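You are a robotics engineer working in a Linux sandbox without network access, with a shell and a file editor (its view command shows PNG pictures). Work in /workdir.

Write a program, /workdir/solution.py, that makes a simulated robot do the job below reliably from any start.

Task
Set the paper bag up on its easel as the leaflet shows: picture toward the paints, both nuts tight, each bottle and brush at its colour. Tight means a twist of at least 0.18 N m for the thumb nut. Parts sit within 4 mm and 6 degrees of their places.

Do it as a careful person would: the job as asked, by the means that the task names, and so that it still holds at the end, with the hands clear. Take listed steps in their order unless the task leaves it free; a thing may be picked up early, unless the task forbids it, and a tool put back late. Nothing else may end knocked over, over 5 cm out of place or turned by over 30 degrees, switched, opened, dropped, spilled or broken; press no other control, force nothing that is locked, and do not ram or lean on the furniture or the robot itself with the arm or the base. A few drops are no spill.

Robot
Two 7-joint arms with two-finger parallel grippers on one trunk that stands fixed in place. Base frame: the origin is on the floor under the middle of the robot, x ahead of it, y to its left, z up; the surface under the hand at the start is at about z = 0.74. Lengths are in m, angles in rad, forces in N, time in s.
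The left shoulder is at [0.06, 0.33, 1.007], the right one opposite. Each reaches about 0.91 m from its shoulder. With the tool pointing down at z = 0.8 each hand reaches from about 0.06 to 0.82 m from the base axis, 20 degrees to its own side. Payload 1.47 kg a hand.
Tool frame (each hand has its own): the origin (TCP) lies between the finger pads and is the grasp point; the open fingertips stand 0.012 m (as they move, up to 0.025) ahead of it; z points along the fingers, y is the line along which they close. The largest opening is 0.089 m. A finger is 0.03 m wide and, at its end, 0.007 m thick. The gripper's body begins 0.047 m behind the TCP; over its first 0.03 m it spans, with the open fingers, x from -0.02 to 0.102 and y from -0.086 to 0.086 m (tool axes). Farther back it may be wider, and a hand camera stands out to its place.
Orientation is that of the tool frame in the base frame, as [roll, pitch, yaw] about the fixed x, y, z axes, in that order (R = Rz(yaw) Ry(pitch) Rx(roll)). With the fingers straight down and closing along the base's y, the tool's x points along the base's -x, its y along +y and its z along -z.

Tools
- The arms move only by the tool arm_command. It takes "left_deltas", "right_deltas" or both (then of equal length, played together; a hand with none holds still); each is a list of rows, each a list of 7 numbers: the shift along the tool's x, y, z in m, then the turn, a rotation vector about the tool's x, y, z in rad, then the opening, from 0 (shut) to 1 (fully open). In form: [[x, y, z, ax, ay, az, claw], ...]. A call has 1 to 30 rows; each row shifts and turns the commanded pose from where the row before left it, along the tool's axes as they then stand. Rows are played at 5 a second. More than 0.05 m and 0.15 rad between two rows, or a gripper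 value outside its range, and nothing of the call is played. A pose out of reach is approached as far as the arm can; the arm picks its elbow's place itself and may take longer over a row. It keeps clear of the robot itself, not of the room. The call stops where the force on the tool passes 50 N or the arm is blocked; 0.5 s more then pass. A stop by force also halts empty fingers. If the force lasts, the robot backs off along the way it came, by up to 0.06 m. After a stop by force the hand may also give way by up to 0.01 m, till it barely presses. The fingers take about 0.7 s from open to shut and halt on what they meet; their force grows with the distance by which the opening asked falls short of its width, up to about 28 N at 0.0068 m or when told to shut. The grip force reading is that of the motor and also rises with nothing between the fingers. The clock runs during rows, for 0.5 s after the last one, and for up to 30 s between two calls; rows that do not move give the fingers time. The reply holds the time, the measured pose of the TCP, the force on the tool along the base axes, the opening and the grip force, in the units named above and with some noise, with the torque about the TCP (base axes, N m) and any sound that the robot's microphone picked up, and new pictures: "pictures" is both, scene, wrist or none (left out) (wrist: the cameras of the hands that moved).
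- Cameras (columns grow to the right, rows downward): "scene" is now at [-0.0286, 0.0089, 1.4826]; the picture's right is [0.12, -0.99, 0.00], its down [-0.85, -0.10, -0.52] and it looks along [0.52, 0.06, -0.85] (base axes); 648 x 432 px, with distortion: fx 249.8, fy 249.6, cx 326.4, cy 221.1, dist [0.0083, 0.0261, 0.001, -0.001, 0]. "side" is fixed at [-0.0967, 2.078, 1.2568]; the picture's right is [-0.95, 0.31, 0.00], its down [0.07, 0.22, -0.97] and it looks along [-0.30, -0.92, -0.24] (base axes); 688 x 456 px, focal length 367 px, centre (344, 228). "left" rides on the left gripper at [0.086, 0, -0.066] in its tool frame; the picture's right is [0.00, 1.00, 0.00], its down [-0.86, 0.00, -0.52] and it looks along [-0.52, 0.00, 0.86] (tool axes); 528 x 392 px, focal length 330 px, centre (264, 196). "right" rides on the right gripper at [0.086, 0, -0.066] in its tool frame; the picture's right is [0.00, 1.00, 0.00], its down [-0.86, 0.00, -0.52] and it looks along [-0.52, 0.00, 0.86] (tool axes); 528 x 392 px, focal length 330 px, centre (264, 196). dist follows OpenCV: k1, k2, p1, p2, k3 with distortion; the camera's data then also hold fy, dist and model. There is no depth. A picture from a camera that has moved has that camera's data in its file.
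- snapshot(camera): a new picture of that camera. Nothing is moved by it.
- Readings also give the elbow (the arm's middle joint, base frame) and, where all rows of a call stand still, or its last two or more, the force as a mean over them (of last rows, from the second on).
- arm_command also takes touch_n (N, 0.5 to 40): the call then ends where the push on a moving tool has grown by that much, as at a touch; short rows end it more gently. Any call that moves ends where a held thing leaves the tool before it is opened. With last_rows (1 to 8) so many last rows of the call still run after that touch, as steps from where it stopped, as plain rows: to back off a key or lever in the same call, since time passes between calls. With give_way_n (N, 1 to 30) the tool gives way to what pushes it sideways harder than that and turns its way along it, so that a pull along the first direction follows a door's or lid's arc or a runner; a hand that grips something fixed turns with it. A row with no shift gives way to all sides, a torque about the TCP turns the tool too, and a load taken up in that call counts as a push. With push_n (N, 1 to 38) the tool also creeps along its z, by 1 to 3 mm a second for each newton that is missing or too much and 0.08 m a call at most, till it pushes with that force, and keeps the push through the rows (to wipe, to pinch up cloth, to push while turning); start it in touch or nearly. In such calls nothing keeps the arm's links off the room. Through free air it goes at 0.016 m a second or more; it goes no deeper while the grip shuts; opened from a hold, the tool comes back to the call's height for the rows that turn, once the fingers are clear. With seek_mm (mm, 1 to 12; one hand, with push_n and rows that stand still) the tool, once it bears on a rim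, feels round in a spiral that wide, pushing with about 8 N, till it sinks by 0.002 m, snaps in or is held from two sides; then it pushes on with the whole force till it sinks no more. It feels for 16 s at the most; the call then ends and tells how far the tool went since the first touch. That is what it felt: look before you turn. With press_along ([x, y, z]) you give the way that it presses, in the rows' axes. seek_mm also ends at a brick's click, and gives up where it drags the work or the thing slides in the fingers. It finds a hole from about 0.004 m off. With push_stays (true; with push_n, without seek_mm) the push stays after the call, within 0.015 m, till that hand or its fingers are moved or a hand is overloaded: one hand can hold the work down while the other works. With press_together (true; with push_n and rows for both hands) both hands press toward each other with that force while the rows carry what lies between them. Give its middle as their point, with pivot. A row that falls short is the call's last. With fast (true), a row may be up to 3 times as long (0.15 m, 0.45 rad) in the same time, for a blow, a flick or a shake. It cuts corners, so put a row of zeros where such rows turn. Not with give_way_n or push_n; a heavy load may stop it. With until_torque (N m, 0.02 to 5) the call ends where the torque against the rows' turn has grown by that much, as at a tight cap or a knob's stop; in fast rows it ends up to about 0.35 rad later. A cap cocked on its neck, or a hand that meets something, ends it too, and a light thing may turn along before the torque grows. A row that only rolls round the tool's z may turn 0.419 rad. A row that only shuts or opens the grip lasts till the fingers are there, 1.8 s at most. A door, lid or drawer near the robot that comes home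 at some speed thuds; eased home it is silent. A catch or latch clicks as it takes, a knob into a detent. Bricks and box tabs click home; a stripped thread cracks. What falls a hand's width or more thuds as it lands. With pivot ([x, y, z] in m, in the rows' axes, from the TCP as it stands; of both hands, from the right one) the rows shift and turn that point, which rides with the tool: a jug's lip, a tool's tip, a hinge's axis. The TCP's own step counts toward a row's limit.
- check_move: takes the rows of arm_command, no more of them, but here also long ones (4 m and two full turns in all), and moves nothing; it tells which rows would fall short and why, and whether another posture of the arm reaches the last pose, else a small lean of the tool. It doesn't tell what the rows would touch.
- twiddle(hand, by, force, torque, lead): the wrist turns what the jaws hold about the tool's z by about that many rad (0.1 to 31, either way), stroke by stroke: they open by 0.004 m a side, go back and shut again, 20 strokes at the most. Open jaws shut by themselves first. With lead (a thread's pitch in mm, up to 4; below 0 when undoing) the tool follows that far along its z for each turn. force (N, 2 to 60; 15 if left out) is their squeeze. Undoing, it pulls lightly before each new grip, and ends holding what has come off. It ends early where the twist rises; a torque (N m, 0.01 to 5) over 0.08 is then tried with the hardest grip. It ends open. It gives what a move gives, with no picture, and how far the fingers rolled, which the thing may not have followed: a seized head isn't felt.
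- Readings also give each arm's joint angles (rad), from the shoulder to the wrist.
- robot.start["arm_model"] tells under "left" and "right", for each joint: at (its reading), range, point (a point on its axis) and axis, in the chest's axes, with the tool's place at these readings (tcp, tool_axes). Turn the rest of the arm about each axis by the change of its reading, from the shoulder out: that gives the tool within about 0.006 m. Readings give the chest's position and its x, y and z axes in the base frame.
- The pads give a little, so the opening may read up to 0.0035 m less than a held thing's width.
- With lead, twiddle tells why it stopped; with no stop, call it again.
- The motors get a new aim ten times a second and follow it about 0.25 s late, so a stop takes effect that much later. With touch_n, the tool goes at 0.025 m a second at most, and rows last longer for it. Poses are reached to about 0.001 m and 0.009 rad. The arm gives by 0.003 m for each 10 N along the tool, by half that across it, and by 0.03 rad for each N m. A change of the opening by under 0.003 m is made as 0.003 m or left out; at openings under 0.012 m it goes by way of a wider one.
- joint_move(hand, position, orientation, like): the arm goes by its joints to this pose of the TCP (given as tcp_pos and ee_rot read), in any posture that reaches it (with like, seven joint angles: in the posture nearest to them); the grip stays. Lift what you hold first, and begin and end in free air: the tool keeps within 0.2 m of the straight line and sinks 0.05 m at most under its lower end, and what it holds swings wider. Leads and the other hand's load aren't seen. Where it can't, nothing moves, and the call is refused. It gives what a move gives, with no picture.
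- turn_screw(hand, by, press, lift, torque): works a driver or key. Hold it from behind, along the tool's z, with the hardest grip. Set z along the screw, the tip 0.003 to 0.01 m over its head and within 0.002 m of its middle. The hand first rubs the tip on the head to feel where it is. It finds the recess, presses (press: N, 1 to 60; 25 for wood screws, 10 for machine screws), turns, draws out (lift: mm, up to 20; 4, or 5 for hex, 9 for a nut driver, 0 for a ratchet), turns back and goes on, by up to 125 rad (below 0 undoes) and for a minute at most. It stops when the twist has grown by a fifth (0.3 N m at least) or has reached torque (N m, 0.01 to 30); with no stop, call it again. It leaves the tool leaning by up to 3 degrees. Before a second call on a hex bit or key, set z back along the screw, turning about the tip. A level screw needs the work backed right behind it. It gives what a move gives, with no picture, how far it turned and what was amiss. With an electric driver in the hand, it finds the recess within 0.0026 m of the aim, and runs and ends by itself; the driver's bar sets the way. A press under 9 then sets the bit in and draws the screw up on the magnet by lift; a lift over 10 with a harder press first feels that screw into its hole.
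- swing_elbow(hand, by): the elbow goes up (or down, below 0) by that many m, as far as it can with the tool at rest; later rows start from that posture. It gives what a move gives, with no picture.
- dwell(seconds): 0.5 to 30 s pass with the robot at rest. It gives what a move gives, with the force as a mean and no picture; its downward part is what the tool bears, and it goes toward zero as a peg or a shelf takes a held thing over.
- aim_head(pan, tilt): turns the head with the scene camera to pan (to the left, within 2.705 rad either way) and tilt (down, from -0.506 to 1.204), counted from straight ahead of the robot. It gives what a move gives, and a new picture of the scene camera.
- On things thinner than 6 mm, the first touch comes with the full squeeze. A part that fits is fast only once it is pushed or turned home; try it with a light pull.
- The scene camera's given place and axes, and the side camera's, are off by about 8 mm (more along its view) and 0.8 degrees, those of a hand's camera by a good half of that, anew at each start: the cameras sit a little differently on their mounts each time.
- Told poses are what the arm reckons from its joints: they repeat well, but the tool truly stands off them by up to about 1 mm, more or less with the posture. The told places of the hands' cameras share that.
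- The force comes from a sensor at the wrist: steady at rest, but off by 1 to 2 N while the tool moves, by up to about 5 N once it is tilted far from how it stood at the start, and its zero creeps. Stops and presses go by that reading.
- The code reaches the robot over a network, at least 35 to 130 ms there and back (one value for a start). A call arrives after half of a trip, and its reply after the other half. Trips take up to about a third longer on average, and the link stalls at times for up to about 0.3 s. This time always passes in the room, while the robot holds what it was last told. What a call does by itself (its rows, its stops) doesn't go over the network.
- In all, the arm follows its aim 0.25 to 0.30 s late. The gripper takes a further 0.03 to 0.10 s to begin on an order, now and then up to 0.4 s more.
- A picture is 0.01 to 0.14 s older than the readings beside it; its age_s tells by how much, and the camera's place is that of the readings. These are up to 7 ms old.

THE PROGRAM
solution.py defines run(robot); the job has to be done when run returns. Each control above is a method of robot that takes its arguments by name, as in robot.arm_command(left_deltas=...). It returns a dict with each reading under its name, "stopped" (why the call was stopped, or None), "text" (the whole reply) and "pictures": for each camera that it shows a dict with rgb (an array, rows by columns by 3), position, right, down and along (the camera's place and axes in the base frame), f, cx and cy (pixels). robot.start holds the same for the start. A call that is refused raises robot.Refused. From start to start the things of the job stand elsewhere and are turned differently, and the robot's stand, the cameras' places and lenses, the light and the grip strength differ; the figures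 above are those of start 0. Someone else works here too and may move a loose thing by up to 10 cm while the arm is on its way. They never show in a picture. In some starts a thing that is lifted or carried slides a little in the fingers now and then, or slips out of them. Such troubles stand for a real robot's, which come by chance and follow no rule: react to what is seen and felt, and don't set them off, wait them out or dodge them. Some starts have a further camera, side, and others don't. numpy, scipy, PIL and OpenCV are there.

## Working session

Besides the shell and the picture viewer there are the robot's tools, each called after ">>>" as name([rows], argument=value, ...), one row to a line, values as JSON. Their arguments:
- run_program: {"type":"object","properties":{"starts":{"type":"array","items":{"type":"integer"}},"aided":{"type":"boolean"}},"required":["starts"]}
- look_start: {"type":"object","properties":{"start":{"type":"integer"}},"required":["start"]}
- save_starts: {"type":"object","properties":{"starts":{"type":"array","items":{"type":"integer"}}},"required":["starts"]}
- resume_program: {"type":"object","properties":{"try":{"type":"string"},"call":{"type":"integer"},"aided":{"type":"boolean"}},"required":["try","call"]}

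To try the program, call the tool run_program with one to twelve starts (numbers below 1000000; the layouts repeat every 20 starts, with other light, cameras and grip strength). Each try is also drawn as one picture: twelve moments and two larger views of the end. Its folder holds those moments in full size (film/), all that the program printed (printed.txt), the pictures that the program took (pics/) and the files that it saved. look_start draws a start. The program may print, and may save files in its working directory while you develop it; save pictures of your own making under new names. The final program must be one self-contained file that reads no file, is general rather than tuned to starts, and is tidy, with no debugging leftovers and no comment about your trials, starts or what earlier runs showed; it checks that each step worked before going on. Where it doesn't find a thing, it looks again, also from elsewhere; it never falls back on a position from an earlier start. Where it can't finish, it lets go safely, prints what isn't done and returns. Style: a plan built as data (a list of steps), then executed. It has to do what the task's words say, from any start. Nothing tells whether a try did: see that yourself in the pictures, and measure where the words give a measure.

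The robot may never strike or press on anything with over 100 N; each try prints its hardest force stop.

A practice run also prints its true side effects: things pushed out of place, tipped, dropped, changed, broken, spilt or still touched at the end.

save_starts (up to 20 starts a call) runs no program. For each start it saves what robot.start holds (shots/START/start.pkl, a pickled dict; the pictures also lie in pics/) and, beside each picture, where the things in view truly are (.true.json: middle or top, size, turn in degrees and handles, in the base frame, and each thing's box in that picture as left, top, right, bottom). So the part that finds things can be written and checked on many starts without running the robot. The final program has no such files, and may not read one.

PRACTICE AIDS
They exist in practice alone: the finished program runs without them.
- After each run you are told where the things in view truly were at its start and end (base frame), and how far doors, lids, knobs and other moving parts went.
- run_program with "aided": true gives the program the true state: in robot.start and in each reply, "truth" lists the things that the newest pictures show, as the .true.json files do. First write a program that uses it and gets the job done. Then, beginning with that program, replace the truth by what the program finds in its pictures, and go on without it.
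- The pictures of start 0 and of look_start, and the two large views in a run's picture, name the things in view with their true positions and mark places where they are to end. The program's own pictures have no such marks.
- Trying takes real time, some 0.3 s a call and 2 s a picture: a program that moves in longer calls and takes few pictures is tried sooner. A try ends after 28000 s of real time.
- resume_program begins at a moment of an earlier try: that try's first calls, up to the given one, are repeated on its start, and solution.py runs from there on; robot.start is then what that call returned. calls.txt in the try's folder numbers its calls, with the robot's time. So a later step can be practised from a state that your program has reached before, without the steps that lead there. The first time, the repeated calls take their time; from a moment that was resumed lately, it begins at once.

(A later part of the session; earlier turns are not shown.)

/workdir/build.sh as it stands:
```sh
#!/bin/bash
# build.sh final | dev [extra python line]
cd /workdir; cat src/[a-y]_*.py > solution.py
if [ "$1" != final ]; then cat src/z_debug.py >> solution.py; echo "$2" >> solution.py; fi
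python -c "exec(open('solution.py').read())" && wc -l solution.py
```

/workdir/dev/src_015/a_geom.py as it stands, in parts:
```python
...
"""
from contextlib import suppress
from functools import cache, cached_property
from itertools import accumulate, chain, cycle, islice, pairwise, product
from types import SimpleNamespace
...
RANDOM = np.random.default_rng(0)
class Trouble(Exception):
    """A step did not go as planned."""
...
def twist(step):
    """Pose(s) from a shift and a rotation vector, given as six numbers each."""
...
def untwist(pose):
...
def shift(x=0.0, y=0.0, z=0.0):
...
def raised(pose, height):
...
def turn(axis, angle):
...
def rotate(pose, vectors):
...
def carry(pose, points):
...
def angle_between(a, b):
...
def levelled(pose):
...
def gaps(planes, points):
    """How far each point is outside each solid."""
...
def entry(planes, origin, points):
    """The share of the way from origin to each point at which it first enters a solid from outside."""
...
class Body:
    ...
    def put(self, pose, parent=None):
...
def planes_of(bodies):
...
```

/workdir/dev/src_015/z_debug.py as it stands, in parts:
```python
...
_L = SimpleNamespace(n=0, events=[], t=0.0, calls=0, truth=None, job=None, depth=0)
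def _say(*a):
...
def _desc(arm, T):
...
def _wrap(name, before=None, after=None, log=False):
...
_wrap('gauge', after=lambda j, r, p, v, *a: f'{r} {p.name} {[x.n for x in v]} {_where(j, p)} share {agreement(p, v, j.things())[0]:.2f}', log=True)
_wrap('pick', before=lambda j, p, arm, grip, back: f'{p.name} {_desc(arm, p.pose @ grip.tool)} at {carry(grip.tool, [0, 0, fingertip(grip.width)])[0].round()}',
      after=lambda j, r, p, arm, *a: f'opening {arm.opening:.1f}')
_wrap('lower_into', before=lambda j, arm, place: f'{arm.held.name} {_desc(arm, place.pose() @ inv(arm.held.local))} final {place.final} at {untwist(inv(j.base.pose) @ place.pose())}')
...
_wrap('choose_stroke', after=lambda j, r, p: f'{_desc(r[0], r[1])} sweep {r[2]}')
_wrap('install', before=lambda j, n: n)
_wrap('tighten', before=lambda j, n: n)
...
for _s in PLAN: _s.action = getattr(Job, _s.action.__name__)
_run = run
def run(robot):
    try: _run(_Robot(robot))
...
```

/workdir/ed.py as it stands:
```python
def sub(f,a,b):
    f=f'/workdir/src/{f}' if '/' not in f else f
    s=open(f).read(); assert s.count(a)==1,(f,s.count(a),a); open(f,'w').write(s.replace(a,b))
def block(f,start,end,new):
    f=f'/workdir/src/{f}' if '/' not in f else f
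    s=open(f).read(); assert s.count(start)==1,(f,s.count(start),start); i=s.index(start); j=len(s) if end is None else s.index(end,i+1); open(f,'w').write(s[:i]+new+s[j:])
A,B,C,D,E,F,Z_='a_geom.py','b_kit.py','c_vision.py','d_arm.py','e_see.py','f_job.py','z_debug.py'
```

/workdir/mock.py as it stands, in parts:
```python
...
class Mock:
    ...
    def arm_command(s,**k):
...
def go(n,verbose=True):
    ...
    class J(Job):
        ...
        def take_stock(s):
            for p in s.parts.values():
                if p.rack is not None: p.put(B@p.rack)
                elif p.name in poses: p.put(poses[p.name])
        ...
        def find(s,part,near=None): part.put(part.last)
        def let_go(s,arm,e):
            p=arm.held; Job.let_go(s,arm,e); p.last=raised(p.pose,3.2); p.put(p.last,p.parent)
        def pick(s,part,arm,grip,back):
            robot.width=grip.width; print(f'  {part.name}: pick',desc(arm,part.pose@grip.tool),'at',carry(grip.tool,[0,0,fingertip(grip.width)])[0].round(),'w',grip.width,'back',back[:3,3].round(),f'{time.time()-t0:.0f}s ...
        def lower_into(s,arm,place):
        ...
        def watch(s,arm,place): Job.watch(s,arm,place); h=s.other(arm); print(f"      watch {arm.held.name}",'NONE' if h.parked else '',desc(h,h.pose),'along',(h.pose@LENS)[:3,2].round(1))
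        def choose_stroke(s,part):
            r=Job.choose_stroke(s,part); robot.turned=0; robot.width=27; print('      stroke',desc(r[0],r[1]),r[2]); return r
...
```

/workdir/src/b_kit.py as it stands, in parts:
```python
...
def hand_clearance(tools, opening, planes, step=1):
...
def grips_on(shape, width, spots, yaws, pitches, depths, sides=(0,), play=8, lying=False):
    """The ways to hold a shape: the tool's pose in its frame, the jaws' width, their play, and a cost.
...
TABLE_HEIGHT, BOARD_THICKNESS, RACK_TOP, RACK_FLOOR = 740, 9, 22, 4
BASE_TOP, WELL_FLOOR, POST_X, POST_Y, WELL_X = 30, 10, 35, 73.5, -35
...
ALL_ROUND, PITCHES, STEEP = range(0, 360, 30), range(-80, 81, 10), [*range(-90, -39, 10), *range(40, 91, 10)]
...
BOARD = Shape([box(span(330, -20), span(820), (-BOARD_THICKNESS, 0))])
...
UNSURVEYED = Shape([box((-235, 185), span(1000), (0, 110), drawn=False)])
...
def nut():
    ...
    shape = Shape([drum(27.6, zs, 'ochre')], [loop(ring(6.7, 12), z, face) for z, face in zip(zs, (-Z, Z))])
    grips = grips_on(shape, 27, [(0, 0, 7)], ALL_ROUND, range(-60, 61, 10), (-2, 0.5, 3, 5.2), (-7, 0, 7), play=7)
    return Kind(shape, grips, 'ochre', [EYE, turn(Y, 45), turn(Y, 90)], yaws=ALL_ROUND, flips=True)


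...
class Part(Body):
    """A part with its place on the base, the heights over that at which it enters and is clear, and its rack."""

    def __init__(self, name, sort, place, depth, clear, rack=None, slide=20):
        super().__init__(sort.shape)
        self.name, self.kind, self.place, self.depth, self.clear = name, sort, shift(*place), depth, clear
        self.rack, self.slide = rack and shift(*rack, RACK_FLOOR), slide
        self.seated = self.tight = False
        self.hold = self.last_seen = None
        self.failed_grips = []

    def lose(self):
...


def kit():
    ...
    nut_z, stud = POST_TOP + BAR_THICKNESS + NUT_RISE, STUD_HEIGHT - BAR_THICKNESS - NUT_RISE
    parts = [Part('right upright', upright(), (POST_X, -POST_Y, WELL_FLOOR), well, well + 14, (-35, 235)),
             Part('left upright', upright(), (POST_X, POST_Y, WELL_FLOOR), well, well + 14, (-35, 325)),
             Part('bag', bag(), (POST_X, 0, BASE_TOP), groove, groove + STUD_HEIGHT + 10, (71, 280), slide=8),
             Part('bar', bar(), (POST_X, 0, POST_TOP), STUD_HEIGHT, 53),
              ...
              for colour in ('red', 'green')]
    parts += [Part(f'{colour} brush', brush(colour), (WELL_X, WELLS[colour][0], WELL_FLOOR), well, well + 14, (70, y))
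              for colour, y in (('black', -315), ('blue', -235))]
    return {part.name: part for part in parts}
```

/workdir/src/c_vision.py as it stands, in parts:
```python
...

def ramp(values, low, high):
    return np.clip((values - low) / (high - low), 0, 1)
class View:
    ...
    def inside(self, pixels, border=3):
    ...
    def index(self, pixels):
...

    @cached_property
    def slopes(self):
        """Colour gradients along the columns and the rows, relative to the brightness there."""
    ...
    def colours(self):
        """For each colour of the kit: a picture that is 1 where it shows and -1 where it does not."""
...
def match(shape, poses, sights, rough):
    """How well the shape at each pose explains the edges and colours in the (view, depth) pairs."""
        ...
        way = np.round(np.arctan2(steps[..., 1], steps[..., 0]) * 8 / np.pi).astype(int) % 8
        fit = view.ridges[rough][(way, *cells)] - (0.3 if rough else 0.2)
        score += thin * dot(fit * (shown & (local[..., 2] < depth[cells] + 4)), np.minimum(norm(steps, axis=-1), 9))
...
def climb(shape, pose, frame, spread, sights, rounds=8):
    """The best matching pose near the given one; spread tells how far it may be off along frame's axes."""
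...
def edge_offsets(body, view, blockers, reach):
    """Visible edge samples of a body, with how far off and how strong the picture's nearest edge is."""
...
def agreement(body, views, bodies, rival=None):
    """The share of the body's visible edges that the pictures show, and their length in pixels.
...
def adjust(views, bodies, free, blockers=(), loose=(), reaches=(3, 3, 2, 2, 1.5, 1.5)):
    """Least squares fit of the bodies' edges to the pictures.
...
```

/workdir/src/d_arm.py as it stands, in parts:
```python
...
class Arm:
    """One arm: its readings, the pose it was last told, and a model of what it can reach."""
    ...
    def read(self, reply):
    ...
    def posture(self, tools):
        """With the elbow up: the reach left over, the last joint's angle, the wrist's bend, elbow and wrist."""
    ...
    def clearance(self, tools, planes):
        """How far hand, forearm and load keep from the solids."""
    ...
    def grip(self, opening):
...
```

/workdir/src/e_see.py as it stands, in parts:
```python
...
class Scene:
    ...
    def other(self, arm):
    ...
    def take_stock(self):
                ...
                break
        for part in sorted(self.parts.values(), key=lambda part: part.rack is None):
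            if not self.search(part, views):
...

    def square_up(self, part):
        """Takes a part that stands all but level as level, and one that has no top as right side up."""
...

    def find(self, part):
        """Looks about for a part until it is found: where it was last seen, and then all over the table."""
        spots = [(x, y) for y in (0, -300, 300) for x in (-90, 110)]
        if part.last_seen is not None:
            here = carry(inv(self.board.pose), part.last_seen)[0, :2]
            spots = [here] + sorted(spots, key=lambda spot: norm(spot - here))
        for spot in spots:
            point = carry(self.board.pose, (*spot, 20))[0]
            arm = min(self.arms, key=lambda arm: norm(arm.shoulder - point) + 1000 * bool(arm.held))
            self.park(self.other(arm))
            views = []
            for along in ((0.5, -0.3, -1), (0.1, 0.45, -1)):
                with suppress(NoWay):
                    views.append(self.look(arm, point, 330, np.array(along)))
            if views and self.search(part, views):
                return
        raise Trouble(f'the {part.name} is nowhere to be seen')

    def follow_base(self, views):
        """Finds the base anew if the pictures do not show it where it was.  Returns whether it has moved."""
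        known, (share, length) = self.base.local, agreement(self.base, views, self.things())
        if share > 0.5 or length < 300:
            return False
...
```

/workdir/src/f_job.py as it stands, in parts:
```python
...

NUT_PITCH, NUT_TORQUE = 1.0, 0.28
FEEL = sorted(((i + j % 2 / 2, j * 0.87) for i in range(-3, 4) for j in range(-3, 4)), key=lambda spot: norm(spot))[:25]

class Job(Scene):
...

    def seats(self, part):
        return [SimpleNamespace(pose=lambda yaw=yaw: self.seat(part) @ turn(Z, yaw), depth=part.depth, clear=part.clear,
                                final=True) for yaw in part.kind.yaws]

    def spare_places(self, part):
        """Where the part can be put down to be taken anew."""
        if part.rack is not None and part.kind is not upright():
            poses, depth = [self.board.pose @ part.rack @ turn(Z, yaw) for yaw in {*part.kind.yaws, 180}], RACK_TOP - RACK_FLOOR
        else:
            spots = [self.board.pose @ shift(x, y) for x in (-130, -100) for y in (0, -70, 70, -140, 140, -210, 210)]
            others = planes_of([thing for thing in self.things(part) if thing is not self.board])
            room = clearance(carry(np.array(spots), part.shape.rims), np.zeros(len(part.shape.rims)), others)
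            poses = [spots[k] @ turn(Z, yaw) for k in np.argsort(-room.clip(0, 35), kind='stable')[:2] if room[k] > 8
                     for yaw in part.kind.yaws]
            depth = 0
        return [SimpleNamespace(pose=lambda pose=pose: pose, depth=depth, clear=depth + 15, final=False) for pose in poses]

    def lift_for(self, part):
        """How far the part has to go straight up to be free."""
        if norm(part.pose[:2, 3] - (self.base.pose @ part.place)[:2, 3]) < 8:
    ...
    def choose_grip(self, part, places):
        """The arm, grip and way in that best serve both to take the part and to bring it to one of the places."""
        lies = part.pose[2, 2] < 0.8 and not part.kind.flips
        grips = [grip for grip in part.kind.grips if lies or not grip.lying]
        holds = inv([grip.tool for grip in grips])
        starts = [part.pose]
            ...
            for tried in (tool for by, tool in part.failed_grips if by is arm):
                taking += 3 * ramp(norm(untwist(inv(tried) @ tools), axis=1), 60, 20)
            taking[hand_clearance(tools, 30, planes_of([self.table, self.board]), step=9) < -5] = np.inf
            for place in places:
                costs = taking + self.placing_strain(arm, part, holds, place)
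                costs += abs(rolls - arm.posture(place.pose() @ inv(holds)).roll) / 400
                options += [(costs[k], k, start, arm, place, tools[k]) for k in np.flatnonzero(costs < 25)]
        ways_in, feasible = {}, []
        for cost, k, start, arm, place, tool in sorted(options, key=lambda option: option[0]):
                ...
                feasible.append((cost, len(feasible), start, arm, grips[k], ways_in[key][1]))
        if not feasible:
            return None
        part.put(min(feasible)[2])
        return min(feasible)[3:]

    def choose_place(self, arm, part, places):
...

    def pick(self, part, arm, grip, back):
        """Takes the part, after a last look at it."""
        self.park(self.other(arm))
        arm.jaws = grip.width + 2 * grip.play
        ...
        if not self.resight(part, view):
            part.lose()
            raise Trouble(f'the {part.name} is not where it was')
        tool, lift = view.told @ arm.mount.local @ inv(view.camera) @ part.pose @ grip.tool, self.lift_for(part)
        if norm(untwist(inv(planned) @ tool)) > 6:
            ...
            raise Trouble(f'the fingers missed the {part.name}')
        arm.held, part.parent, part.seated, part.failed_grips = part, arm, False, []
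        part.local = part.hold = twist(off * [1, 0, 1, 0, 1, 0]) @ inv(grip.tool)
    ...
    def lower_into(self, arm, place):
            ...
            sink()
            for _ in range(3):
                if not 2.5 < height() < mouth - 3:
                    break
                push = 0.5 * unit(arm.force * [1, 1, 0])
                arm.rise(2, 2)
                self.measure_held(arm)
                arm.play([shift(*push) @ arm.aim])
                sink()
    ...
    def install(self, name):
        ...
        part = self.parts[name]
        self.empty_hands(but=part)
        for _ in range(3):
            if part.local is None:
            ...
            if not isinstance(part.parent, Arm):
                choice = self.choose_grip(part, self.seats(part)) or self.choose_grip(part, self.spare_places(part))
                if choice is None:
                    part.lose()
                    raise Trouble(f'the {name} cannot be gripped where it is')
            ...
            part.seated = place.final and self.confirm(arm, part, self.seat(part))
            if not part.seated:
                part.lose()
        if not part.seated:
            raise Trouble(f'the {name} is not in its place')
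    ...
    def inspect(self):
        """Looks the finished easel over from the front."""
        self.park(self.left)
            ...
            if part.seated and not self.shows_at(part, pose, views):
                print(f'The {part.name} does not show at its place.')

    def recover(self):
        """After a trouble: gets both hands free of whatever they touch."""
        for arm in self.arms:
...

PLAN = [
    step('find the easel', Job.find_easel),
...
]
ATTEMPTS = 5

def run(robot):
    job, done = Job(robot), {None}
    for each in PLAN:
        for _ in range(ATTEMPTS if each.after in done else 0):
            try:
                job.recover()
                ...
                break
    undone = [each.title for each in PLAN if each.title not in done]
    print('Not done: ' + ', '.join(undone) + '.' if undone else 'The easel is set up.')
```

```bash
cd /workdir && cp -r src dev/src_016pre && cat > /tmp/e2.py <<'EOF'
from ed import *
sub(A,"from contextlib import suppress\n","from contextlib import suppress\nfrom copy import copy\n")
# ---- vision: explain away
sub(C,'''    @cached_property
    def slopes(self):''','''    def without(self, bodies):
        """A copy in which the edges and the wood of the given bodies count for nothing."""
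        rest, known = copy(self), np.zeros(self.size[::-1], np.uint8)
        for body in bodies:
            known[self.index(self.pixels(edge_offsets(body, self, bodies, 1).local))] = 1
        rest.ridges = [np.where(cv2.dilate(known, np.ones((width, width))), np.minimum(ridges, plain), ridges)
                       for ridges, width, plain in zip(self.ridges, (5, 7), PLAIN)]
        wood = self.depth(body for body in bodies if body.shape is not BOARD) < 9999
        rest.colours = {**self.colours, 'pine': np.where(wood, np.minimum(self.colours['pine'], 0), self.colours['pine'])}
        return rest

    @cached_property
    def slopes(self):''')
sub(C,"def ramp(values","PLAIN = 0.2, 0.3\n\n\ndef ramp(values")
sub(C,"- (0.3 if rough else 0.2)","- PLAIN[rough]")
# ---- kit
sub(B,"range(-60, 61, 10), (-2, 0.5, 3, 5.2), (-7, 0, 7), play=7)\n",
"""range(-60, 61, 10), (-2, 0.5, 3, 5.2), (-7, 0, 7), play=7)
    grips += grips_on(shape, 27, [(0, 0, 7)], (0, 180), STEEP, (3, 7), play=7, lying=True)
""")
sub(B,"""clear, rack=None, slide=20):""","""clear, racks=(), slide=20):""")
sub(B,"""self.rack, self.slide = rack and shift(*rack, RACK_FLOOR), slide""","""self.racks, self.slide = [shift(*rack, RACK_FLOOR) for rack in racks], slide""")
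sub(B,"self.failed_grips = []","self.failed_grips, self.mistaken = [], []")
sub(B,"well + 14, (-35, 235))","well + 14, [(-35, 235), (-35, 325)])")
sub(B,"well + 14, (-35, 325))","well + 14, [(-35, 325), (-35, 235)])")
sub(B,"(71, 280), slide=8","[(71, 280)], slide=8")
sub(B,"well + 14, (70, y))\n              for colour, y in (('black', -315), ('blue', -235))]",
      "well + 14,\n                   [(70, y) for y in ys]) for colour, ys in (('black', (-315, -235)), ('blue', (-235, -315)))]")
sub(B,"the heights over that at which it enters and is clear, and its rack.","the heights over that at which it enters and is clear, and its racks.")
# ---- scene
block(E,"        for part in sorted(self.parts.values(), key=lambda part: part.rack is None):","    def square_up(self, part):",'''        missing = [part for part in sorted(self.parts.values(), key=lambda part: not part.racks) if not self.search(part, views)]
        for part in missing:
            with suppress(Trouble):
                self.find(part)
        self.keep_out = [body for body in self.keep_out if body.shape is not UNSURVEYED]

    def headroom(self, points, but):
        """How far each point is above what is under it."""
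        share = entry(planes_of([self.table, *self.things(but)]), self.board.pose[:3, 3] + 1e7 * Z, points.reshape(-1, 3))
        return ((np.minimum(share, 1.0001) - 1) * 1e7).reshape(points.shape[:-1])

    def resting(self, part, poses):
        """The poses, raised or lowered until the part rests on what is under it."""
        room = self.headroom(carry(poses, part.shape.rims[::len(part.shape.rims) // 60 + 1]), part).min(1)
        return twist(room[:, None] * [0, 0, -1, 0, 0, 0]) @ poses

    def likely_spots(self, part, sights):
        """The places on the table at which the pictures agree best on the part's colour."""
        ground = carry(self.board.pose, np.mgrid[-232:190:6, -640:465:6, :1].reshape(3, -1).T)
        ground[:, 2] -= self.headroom(ground, part)
        points = np.vstack([ground + height * Z for height in (5, 13, 24, 40, 60)])
        votes = np.zeros(len(points))
        for view, depth in sights:
            local = carry(inv(view.camera), points)
            pixels = view.pixels(local)
            cells = view.index(pixels)
            shown = cv2.blur(view.colours[part.kind.colour].astype(np.float32), (5, 5))
            votes += shown[cells] * (view.inside(pixels) & (local[:, 2] < depth[cells]) & (local[:, 2] > 30))
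        for twin in self.things(part):
            if twin.shape is part.shape:
                votes[gaps(twin.planes, points).min(-1) < 8] = 0
        for _ in range(4):
            spot = points[votes.argmax()]
            if votes.max() > 0.3:
                yield spot
            votes[norm((points - spot)[:, :2], axis=1) < 30] = 0

    @staticmethod
    def nearest(sights, point):
        """The few sights that show this point best."""
        def size(sight):
            view, depth = sight
            local = carry(inv(view.camera), point)
            pixel = view.pixels(local)
            return (view.inside(pixel, 15)[0] and 30 < local[0, 2] < depth[view.index(pixel)][0] + 10) * view.focal / norm(local)
        return sorted(filter(size, sights), key=size)[-4:]

    def guesses(self, part, sights):
        """Poses in which the part may lie, with their scores and the sights that show them."""
        tip, count = 700 / np.ptp(part.shape.corners, axis=0).max(), 1500
        for spot in self.likely_spots(part, sights):
            some = self.nearest(sights, spot)
            turns = twist(RANDOM.uniform(0, 360, (count, 1)) * [0, 0, 0, 0, 0, 1]) @ RANDOM.choice(part.kind.rests, count)
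            turns[:, :3, 3] = spot - np.einsum('nij,nj->ni', turns[:, :3, :3], RANDOM.choice(part.shape.rims, (count, 2)).mean(1))
            seeds = self.resting(part, turns)
            for seed in seeds[np.argsort(-match(part.shape, seeds, some, rough=True))[:3 * bool(some)]]:
                frame = shift(*carry(seed, part.shape.middle)[0])
                yield *climb(part.shape, seed, frame, (7, 7, 3, tip, tip, tip), some, 10), some

    def shows(self, part, pose, frame, spread, sights):
        """Fits the part near this pose and keeps it there if the pictures show it."""
        views = [view for view, _ in sights]
        part.put(pose)
        if views:
            adjust(views, [part], {part: (frame, spread)}, self.things())
        share, length = agreement(part, views, self.things())
        if share < 0.55 or length < 80:
            part.put(None)
        return part.local is not None

    def search(self, part, views):
        """Looks for the part in these pictures: in the racks and on the easel first, then anywhere and lying anyhow."""
        others = self.things(part)
        sights = [(view, view.depth(others)) for view in views]
        homes = [self.board.pose @ rack for rack in part.racks] + [self.base.pose @ part.place] * (part.last_seen is not None)
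        for home in homes:
            middle = carry(home, part.shape.middle)[0]
            taken = any(other.shape is not BOARD and norm(other.middle - middle) < 20 for other in others)
            if not taken and self.shows(part, home, home, (1, 1, 0.3, 1, 1, 1.5), self.nearest(sights, middle)):
                return True
        sights = [(view.without(others), depth) for view, depth in sights]
        for pose, score, some in sorted(self.guesses(part, sights), key=lambda guess: -guess[1])[:4]:
            frame = shift(*carry(pose, part.shape.middle)[0])
            for alike in part.kind.lookalikes:
                rival, rival_score = climb(part.shape, pose @ alike, frame, (3, 3, 1, 1, 1, 1), some, 6)
                pose, score = (rival, rival_score) if rival_score > score else (pose, score)
            if score > 10 and self.shows(part, pose, frame, (3, 3, 3, 6, 6, 6), some):
                self.square_up(part)
                sunk = -gaps(planes_of([self.table, *others]), carry(part.pose, part.shape.rims)).min()
                rested = self.resting(part, part.pose[None])[0]
                if sunk < 5 and rested[2, 3] > part.pose[2, 3] - 6 and all(norm(part.middle - spot) > 8 for spot in part.mistaken):
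                    self.lay_down(part, rested if abs(rested[2, 3] - part.pose[2, 3]) < 3 else part.pose)
                    return True
                part.put(None)
        return False

    @staticmethod
    def lay_down(part, pose):
        """Takes the part to be at this pose; a round one with its x axis as far down as may be."""
        axis = pose[:3, 2]
        slant = turn(Z, np.degrees(np.arctan2(axis[1], axis[0]))) @ turn(Y, angle_between(axis, Z))
        part.put(shift(*pose[:3, 3]) @ slant if part.kind.round else pose)

''')
block(E,"    def find(self, part):","    def follow_base(self",'''    def find(self, part):
        """Looks about for a part until it is found: where it was last seen, and then all over the table."""
        spots = [(x, y) for y in (0, -280, 280, -500) for x in (-100, 100)]
        if part.last_seen is not None:
            here = carry(inv(self.board.pose), part.last_seen)[0, :2]
            spots = [here] + sorted(spots, key=lambda spot: norm(spot - here))
        views = []
        for spot in spots:
            point = carry(self.board.pose, (*spot, 20))[0]
            arm = min(self.arms, key=lambda arm: norm(arm.shoulder - point) + 1000 * bool(arm.held))
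            self.park(self.other(arm))
            aside = rotate(turn(Z, RANDOM.uniform(40, 140)), 0.4 * X)
            for along in (0.15 * X - Z + aside, 0.15 * X - Z - aside):
                with suppress(NoWay):
                    views.append(self.look(arm, point, 330, along))
            self.follow_base(views[-2:])
            if views and self.search(part, views[-6:]):
                return
        part.mistaken = []
        raise Trouble(f'the {part.name} is nowhere to be seen')

''')
# ---- job
block(F,"    def seats(self, part):","    def lift_for(self",'''    def seats(self, part):
        return [SimpleNamespace(pose=lambda yaw=yaw: self.seat(part) @ turn(Z, yaw), depth=part.depth, clear=part.clear,
                                final=True) for yaw in part.kind.yaws]

    def spare_places(self, part):
        """Where the part can be put down to be taken anew: in a free rack, or on the board, if need be to tip over flat."""
        others, yaws = [thing for thing in self.things(part) if thing is not self.board], {*part.kind.yaws, 180}
        racks = [self.board.pose @ rack for rack in part.racks]
        racks = [rack for rack in racks if all(norm((other.pose - rack)[:3, 3]) > 20 for other in others)]
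        poses, depth = [rack @ turn(Z, yaw) for rack, yaw in product(racks[:1], yaws)], RACK_TOP - RACK_FLOOR
        if not racks:
            spots = np.array([self.board.pose @ shift(x, y) for x in (-130, -100) for y in (0, -70, 70, -140, 140, -210, 210)])
            room = clearance(carry(spots, part.shape.rims), np.zeros(len(part.shape.rims)), planes_of(others))
            poses = [spots[k] @ turn(Z, yaw) @ turn(Y, tilt) for k in np.argsort(-room.clip(0, 35), kind='stable')[:2] if room[k] > 8
                     for yaw in yaws for tilt in ((0, 30, -30) if part.kind.flips else (0,))]
            poses, depth = self.resting(part, np.array(poses)) if poses else [], 0
        return [SimpleNamespace(pose=lambda pose=pose: pose, depth=depth, clear=depth + 15, final=False) for pose in poses]

''')
sub(F,"""        lies = part.pose[2, 2] < 0.8 and not part.kind.flips
        grips = [grip for grip in part.kind.grips if lies or not grip.lying]
""","""        grips = [grip for grip in part.kind.grips if part.pose[2, 2] < 0.8 or not grip.lying]
""")
sub(F,'''"""The arm, grip and way in that best serve both to take the part and to bring it to one of the places."""''',
      '''"""The cost, and the part's pose, arm, grip and way in, that best serve to take it to one of the places."""''')
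sub(F,"taking += 3 * ramp(norm(untwist(inv(tried) @ tools), axis=1), 60, 20)","taking += 4 * ramp(norm(untwist(inv(tried) @ tools), axis=1), 70, 20)")
sub(F,"""            taking[hand_clearance(tools, 30, planes_of([self.table, self.board]), step=9) < -5] = np.inf
            for place in places:
                costs = taking + self.placing_strain(arm, part, holds, place)
                costs += abs(rolls - arm.posture(place.pose() @ inv(holds)).roll) / 400
                options += [(costs[k], k, start, arm, place, tools[k]) for k in np.flatnonzero(costs < 25)]
""","""            low = hand_clearance(tools, 30, planes_of([self.table, self.board]), step=9)
            some = np.flatnonzero((taking < 25) & (low > -5) & (angle_between(tools[:, :3, 2], -Z) < 72))
            for place in places if len(some) else []:
                costs = taking[some] + self.placing_strain(arm, part, holds[some], place)
                costs += abs(rolls[some] - arm.posture(place.pose() @ inv(holds[some])).roll) / 400
                options += [(cost, k, start, arm, place, tools[k]) for cost, k in zip(costs, some) if cost < 25]
""")
sub(F,"""        if not feasible:
            return None
        part.put(min(feasible)[2])
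        return min(feasible)[3:]
""","""        cost, _, *choice = min(feasible, default=(np.inf, 0))
        return cost, choice
""")
sub(F,"""                choice = self.choose_grip(part, self.seats(part)) or self.choose_grip(part, self.spare_places(part))
                if choice is None:
""","""                cost, choice = self.choose_grip(part, self.seats(part))
                if cost > REGRIP_COST + 4 and not self.sits_spare(part):
                    spare_cost, spare_choice = self.choose_grip(part, self.spare_places(part))
                    choice = spare_choice if spare_cost + REGRIP_COST < cost else choice
                if not choice:
""".replace(" and not self.sits_spare(part)"," and (cost == np.inf or not rounds)"))
sub(F,"        for _ in range(3):\n            if part.local is None:\n                self.find(part)\n                if self.sits_at(part, self.seat(part)):\n                    part.put(part.pose, self.base)\n                    part.seated = True\n",
"""        for rounds in range(3):
            if part.local is None:
                self.find(part)
            if part.parent is None and self.sits_at(part, self.seat(part)):
                part.put(part.pose, self.base)
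                part.seated = True
""")
sub(F,"NUT_PITCH, NUT_TORQUE = 1.0, 0.28\n","NUT_PITCH, NUT_TORQUE, REGRIP_COST = 1.0, 0.28, 7\n")
sub(F,'''    def pick(self, part, arm, grip, back):
        """Takes the part, after a last look at it."""
''','''    def pick(self, part, pose, arm, grip, back):
        """Takes the part from this pose, after a last look at it."""
        part.put(pose)
''')
sub(F,"""            part.lose()
            raise Trouble(f'the {part.name} is not where it was')""","""            part.lose()
            part.mistaken.append(part.last_seen)
            raise Trouble(f'the {part.name} is not where it was')""")
sub(F,"arm.held, part.parent, part.seated, part.failed_grips = part, arm, False, []","arm.held, part.parent, part.seated, part.failed_grips, part.mistaken = part, arm, False, [], []")
sub(F,'''        """Looks the finished easel over from the front."""''','''        """Looks the easel over from the front.  A bottle or brush that does not show has to be looked for anew."""''')
sub(F,"""                print(f'The {part.name} does not show at its place.')
""","""                print(f'The {part.name} does not show at its place.')
                if part.place[0, 3] == WELL_X:
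                    part.lose()
""")
block(F,"PLAN = [","ATTEMPTS = 5",'''SURVEY = [
    step('find the easel', Job.find_easel),
    step('survey the left side', Job.survey, 'left', after='find the easel'),
    step('survey the right side', Job.survey, 'right', after='survey the left side'),
    step('find the parts', Job.take_stock, after='survey the right side'),
]
LEAFLET = [
    step('stand the right upright', Job.install, 'right upright', after='find the parts'),
    step('stand the left upright', Job.install, 'left upright', after='stand the right upright'),
    step('slide the bag in', Job.install, 'bag', after='stand the left upright'),
    step('lay the bar on', Job.install, 'bar', after='slide the bag in'),
    step('screw on the left nut', Job.tighten, 'left nut', after='lay the bar on'),
    step('screw on the right nut', Job.tighten, 'right nut', after='lay the bar on'),
    step('stand the red bottle', Job.install, 'red bottle', after='find the parts'),
    step('stand the green bottle', Job.install, 'green bottle', after='find the parts'),
    step('stand the black brush', Job.install, 'black brush', after='find the parts'),
    step('stand the blue brush', Job.install, 'blue brush', after='find the parts'),
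]
# The leaflet's steps are gone through a second time; those that are done return at once.
PLAN = [*SURVEY, *LEAFLET, step('look the easel over', Job.inspect, after='find the parts'), *LEAFLET,
        step('take the hands clear', Job.finish)]
''')
sub(F,"    for each in PLAN:\n        for _ in","    for each in PLAN:\n        done.discard(each.title)\n        for _ in")
sub(F,"undone = [each.title for each in PLAN if each.title not in done]","undone = dict.fromkeys(each.title for each in PLAN if each.title not in done)")
sub(F,"        self.empty_hands(but=part)\n","        if not part.seated:\n            self.empty_hands(but=part)\n")
# ---- debug
sub(Z_,"_wrap('pick', before=lambda j, p, arm, grip, back: f'{p.name} {_desc(arm, p.pose @ grip.tool)}","_wrap('pick', before=lambda j, p, pose, arm, grip, back: f'{p.name} {_desc(arm, pose @ grip.tool)}")
sub(Z_,"after=lambda j, r, p, arm, *a: f'opening {arm.opening:.1f}')","after=lambda j, r, p, pose, arm, *a: f'opening {arm.opening:.1f}')")
sub(Z_,"_wrap('install', before=lambda j, n: n)","_wrap('choose_grip', after=lambda j, r, p, places: f'{r[0]:.1f} final {places and places[0].final}')")
sub(Z_,"_run = run\n",'''DROPS = {}
_play, _luck = Arm.play, np.random.default_rng()
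def play(arm, poses, **until):
    part = arm.held
    if part and arm.jaws == 0 and not until and part.name in DROPS:
        if DROPS[part.name] <= 1: DROPS[part.name] = 2 + DROPS[part.name] * (norm((_L.job.seat(part) - part.pose)[:3, 3]) + 2 * part.clear)
        gone = np.cumsum(norm(np.diff(np.array([arm.aim, *poses])[:, :3, 3], axis=0), axis=1))
        if gone[-1] >= DROPS[part.name] - 2:
            _play(arm, poses[:np.argmax(gone >= DROPS[part.name] - 2) + 1]); del DROPS[part.name]
            _say('DROP', part.name, untwist(inv(_L.job.base.pose) @ part.pose)); print('DROP', part.name)
            arm.robot.arm_command(**{arm.side + '_deltas': [[0, 0, 0, 0, 0, 0, min(1, (arm.opening + 14) / 89)]] * 2})
            return _play(arm, [arm.aim])
        DROPS[part.name] -= gone[-1]
    return _play(arm, poses, **until)
Arm.play = play
def drop_some(*groups):
    for group in groups: DROPS[_luck.choice(group)] = _luck.uniform(0.05, 1)
_run = run
''')
EOF
PYTHONPATH=. python /tmp/e2.py
python - <<'EOF'
import re
s=open('/workdir/mock.py').read()
s=s.replace("if p.rack is not None: p.put(B@p.rack)","if p.racks: p.put(B@p.racks[0])")
s=s.replace("def pick(s,part,arm,grip,back):\n            robot.width","def pick(s,part,pose,arm,grip,back):\n            part.put(pose); robot.width").replace("Job.pick(s,part,arm,grip,back)","Job.pick(s,part,pose,arm,grip,back)")
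s=s.replace("p.last=raised(p.pose,3.2); p.put(p.last,p.parent)","p.last=s.resting(p,levelled(p.pose)[None])[0] if p.kind.flips and not e else raised(p.pose,3.2); p.put(p.last,p.parent)")
s=s.replace("        def choose_stroke","        def choose_grip(s,part,places):\n            t=time.time(); r=Job.choose_grip(s,part,places); print(f'  ({part.name} cost {r[0]:.1f} {time.time()-t:.0f}s)'); return r\n        def choose_stroke")
open('/workdir/mock.py','w').write(s)
EOF
(python t19.py 0 17 8 > /tmp/m1.txt 2>&1 &  python t19.py 18 3 16 > /tmp/m2.txt 2>&1; wait); cat /tmp/m1.txt /tmp/m2.txt | grep -E "cost|start|Trying|Not done|NOWAY|Error|line|SPARE|right nut: " | cut -c1-160 | tr '\n' ' ' | sed 's/start /\nstart /g' | tr -s ' '
```

```text
 (right upright cost 2.1 0s) (left upright cost 1.8 0s) (bag cost 2.1 0s) (bar cost 3.8 0s) (left nut cost 3.9 1s) NOWAY [ 60. -33. 0. 145. -27. 39. -44.] r tilt 36 cam [-0.5 0.9 0. ] slack 331 roll -47 bend 40 [ 312. 10. 1059.] -> r tilt 0 cam [0.9 0.5 0. ] slack (right nut cost inf 0s) (right nut cost 5.8 1s) right nut: pick r tilt 30 cam [ 0.9 0.1 -0.5] slack 405 roll 4 bend 56 at [3. 0. 1.] w 27 back [ 0. 0. -55.] 21s place r tilt 30 cam [ 0.4 -0.8 0.5] slack 256 roll 146 bend 58 SPARE 0.2 (right nut cost 3.3 1s) right nut: pick r tilt 0 cam [ 1. -0. 0.] slack 337 roll 52 bend 28 at [0. 0. 4.] w 27 back [ 0. 0. -55.] 21s (red bottle cost 3.0 1s) (green bottle cost 2.6 1s) (black brush cost 2.6 1s) (blue brush cost 3.2 0s) 
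start 0 robot time 851 calls 343 cpu 32 swings 0 jm 11 j2 57 limits set() elbow y rel -539 (right upright cost 2.1 0s) (left upright cost 1.9 0s) (bag cost 2.6 0s) (bar cost 3.2 0s) (left nut cost 2.9 1s) (right nut cost inf 1s) (right nut cost 7.2 1s) right nut: pick r tilt 30 cam [ 0.9 0. -0.5] slack 348 roll 9 bend 57 at [3. 0. 1.] w 27 back [-28. 0. -48.] 8s place r tilt 30 cam [ 0.8 -0.4 0.5] slack 299 roll 128 bend 42 SPARE 0.2 (right nut cost 3.2 1s) right nut: pick r tilt 0 cam [ 0.5 -0.9 0. ] slack 304 roll 107 bend 30 at [0. 0. 4.] w 27 back [ 0. 0. -55.] 10s (red bottle cost 3.0 1s) (green bottle cost 2.5 1s) (black brush cost 2.6 1s) (blue brush cost 3.2 0s) 
start 17 robot time 857 calls 344 cpu 18 swings 0 jm 12 j2 49 limits set() elbow y rel -525 (right upright cost 5.8 0s) (left upright cost 2.7 0s) (bag cost 12.1 0s) (bag cost 2.9 0s) place l tilt 0 cam [0. 1. 0.] slack 43 roll 99 bend 77 SPARE 0.1 (bag cost 12.1 0s) (bar cost 4.6 0s) (left nut cost 6.3 0s) (right nut cost 4.3 1s) right nut: pick r tilt 10 cam [0. 1. 0.2] slack 282 roll -122 bend 36 at [-0. -1. 4.] w 27 back [ -0. 0. -55.] 11s (red bottle cost 2.9 1s) (green bottle cost 3.1 3s) (black brush cost 3.0 1s) (blue brush cost 3.7 0s) 
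start 8 robot time 948 calls 381 cpu 25 swings 1 jm 14 j2 56 limits set() elbow y rel -446 (right upright cost 2.4 0s) (left upright cost 2.1 0s) (bag cost 4.1 0s) (bar cost 3.2 0s) (left nut cost 3.7 1s) (right nut cost 4.1 0s) right nut: pick r tilt 10 cam [-0.5 -0.9 0.2] slack 263 roll 139 bend 40 at [0. 0. 4.] w 27 back [ 0. -0. -55.] 20s (red bottle cost 6.3 0s) (green bottle cost 3.6 3s) (black brush cost 3.0 1s) (blue brush cost 3.5 1s) 
start 18 robot time 854 calls 334 cpu 32 swings 0 jm 11 j2 57 limits set() elbow y rel -525 (right upright cost 2.3 0s) (left upright cost 2.0 0s) (bag cost 3.2 0s) (bar cost inf 1s) (bar cost 3.8 0s) place l tilt 0 cam [ 0. 1. -0.] slack 227 roll 135 bend 37 SPARE 0.3 (bar cost 2.7 0s) (left nut cost 5.8 0s) (right nut cost 3.6 0s) right nut: pick r tilt 0 cam [ 0.9 -0.5 0. ] slack 406 roll 31 bend 25 at [0. 0. 4.] w 27 back [ 0. 0. -55.] 9s (red bottle cost 3.3 1s) (green bottle cost 3.0 3s) (black brush cost 2.7 1s) (blue brush cost 3.3 0s) 
start 3 robot time 883 calls 349 cpu 21 swings 0 jm 13 j2 56 limits set() elbow y rel -539 (right upright cost 2.8 0s) (left upright cost 2.0 0s) (bag cost 3.4 0s) (bar cost 3.4 0s) (left nut cost 4.7 1s) (right nut cost 6.1 0s) right nut: pick r tilt 23 cam [ 0.9 -0.3 -0.1] slack 422 roll -32 bend 37 at [ 4. -2. 12.] w 27 back [ 0. 0. -55.] 8s (red bottle cost 3.0 1s) (green bottle cost 2.4 1s) (black brush cost 2.8 1s) (blue brush cost 3.3 1s) 
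start 16 robot time 860 calls 336 cpu 21 swings 0 jm 16 j2 50 limits set() elbow y rel -428 
```

```bash
cd /workdir && cat > /tmp/e3.py <<'EOF'
from ed import *
block(F,"                cost, choice = self.choose_grip(part, self.seats(part))","                if not choice:","""                first, second = (self.seats(part), self.spare_places(part))[::1 if len(part.failed_grips) < 3 else -1]
                choice = self.choose_grip(part, first) or self.choose_grip(part, second)
""")
sub(F,"""        cost, _, *choice = min(feasible, default=(np.inf, 0))
        return cost, choice
""","""        return min(feasible, default=())[2:]
""")
sub(F,'''"""The cost, and the part's pose, arm, grip and way in, that best serve to take it to one of the places."""''',
      '''"""The part's pose, the arm, the grip and the way in that best serve to take it to one of the places."""''')
sub(F,"NUT_PITCH, NUT_TORQUE, REGRIP_COST = 1.0, 0.28, 7\n","NUT_PITCH, NUT_TORQUE = 1.0, 0.28\n")
sub(F,"for rounds in range(3):","for _ in range(3):")
sub(Z_,"f'{r[0]:.1f} final {places and places[0].final}'","f'{bool(r)} {p.name} final {places and places[0].final}'")
EOF
PYTHONPATH=. python /tmp/e3.py
sed -i "s/print(f'  ({part.name} cost {r\[0\]:.1f} {time.time()-t:.0f}s)'); //" mock.py
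python t8.py 015_start107 015_start112 015_start118 015_start100 2>&1 | tail -20
./build.sh dev "drop_some(['left upright','right upright'], ['black brush','blue brush','red bottle','green bottle'], ['bar', 'left nut', 'right nut', 'bag'])"
```

```text
015_start107 53s [ 0.21 -0.17  0.09] []
015_start112 52s [ 0.18  0.67 -0.34] ['black brush [-1.   1.3 -0.1] tilt 0+0', 'blue brush [-1.   1.3 -0. ] tilt 0+0']
015_start118 52s [ 0.37 -0.33 -0.01] []
015_start100 54s [ 0.12 -0.09  0.14] []
1936 solution.py
```

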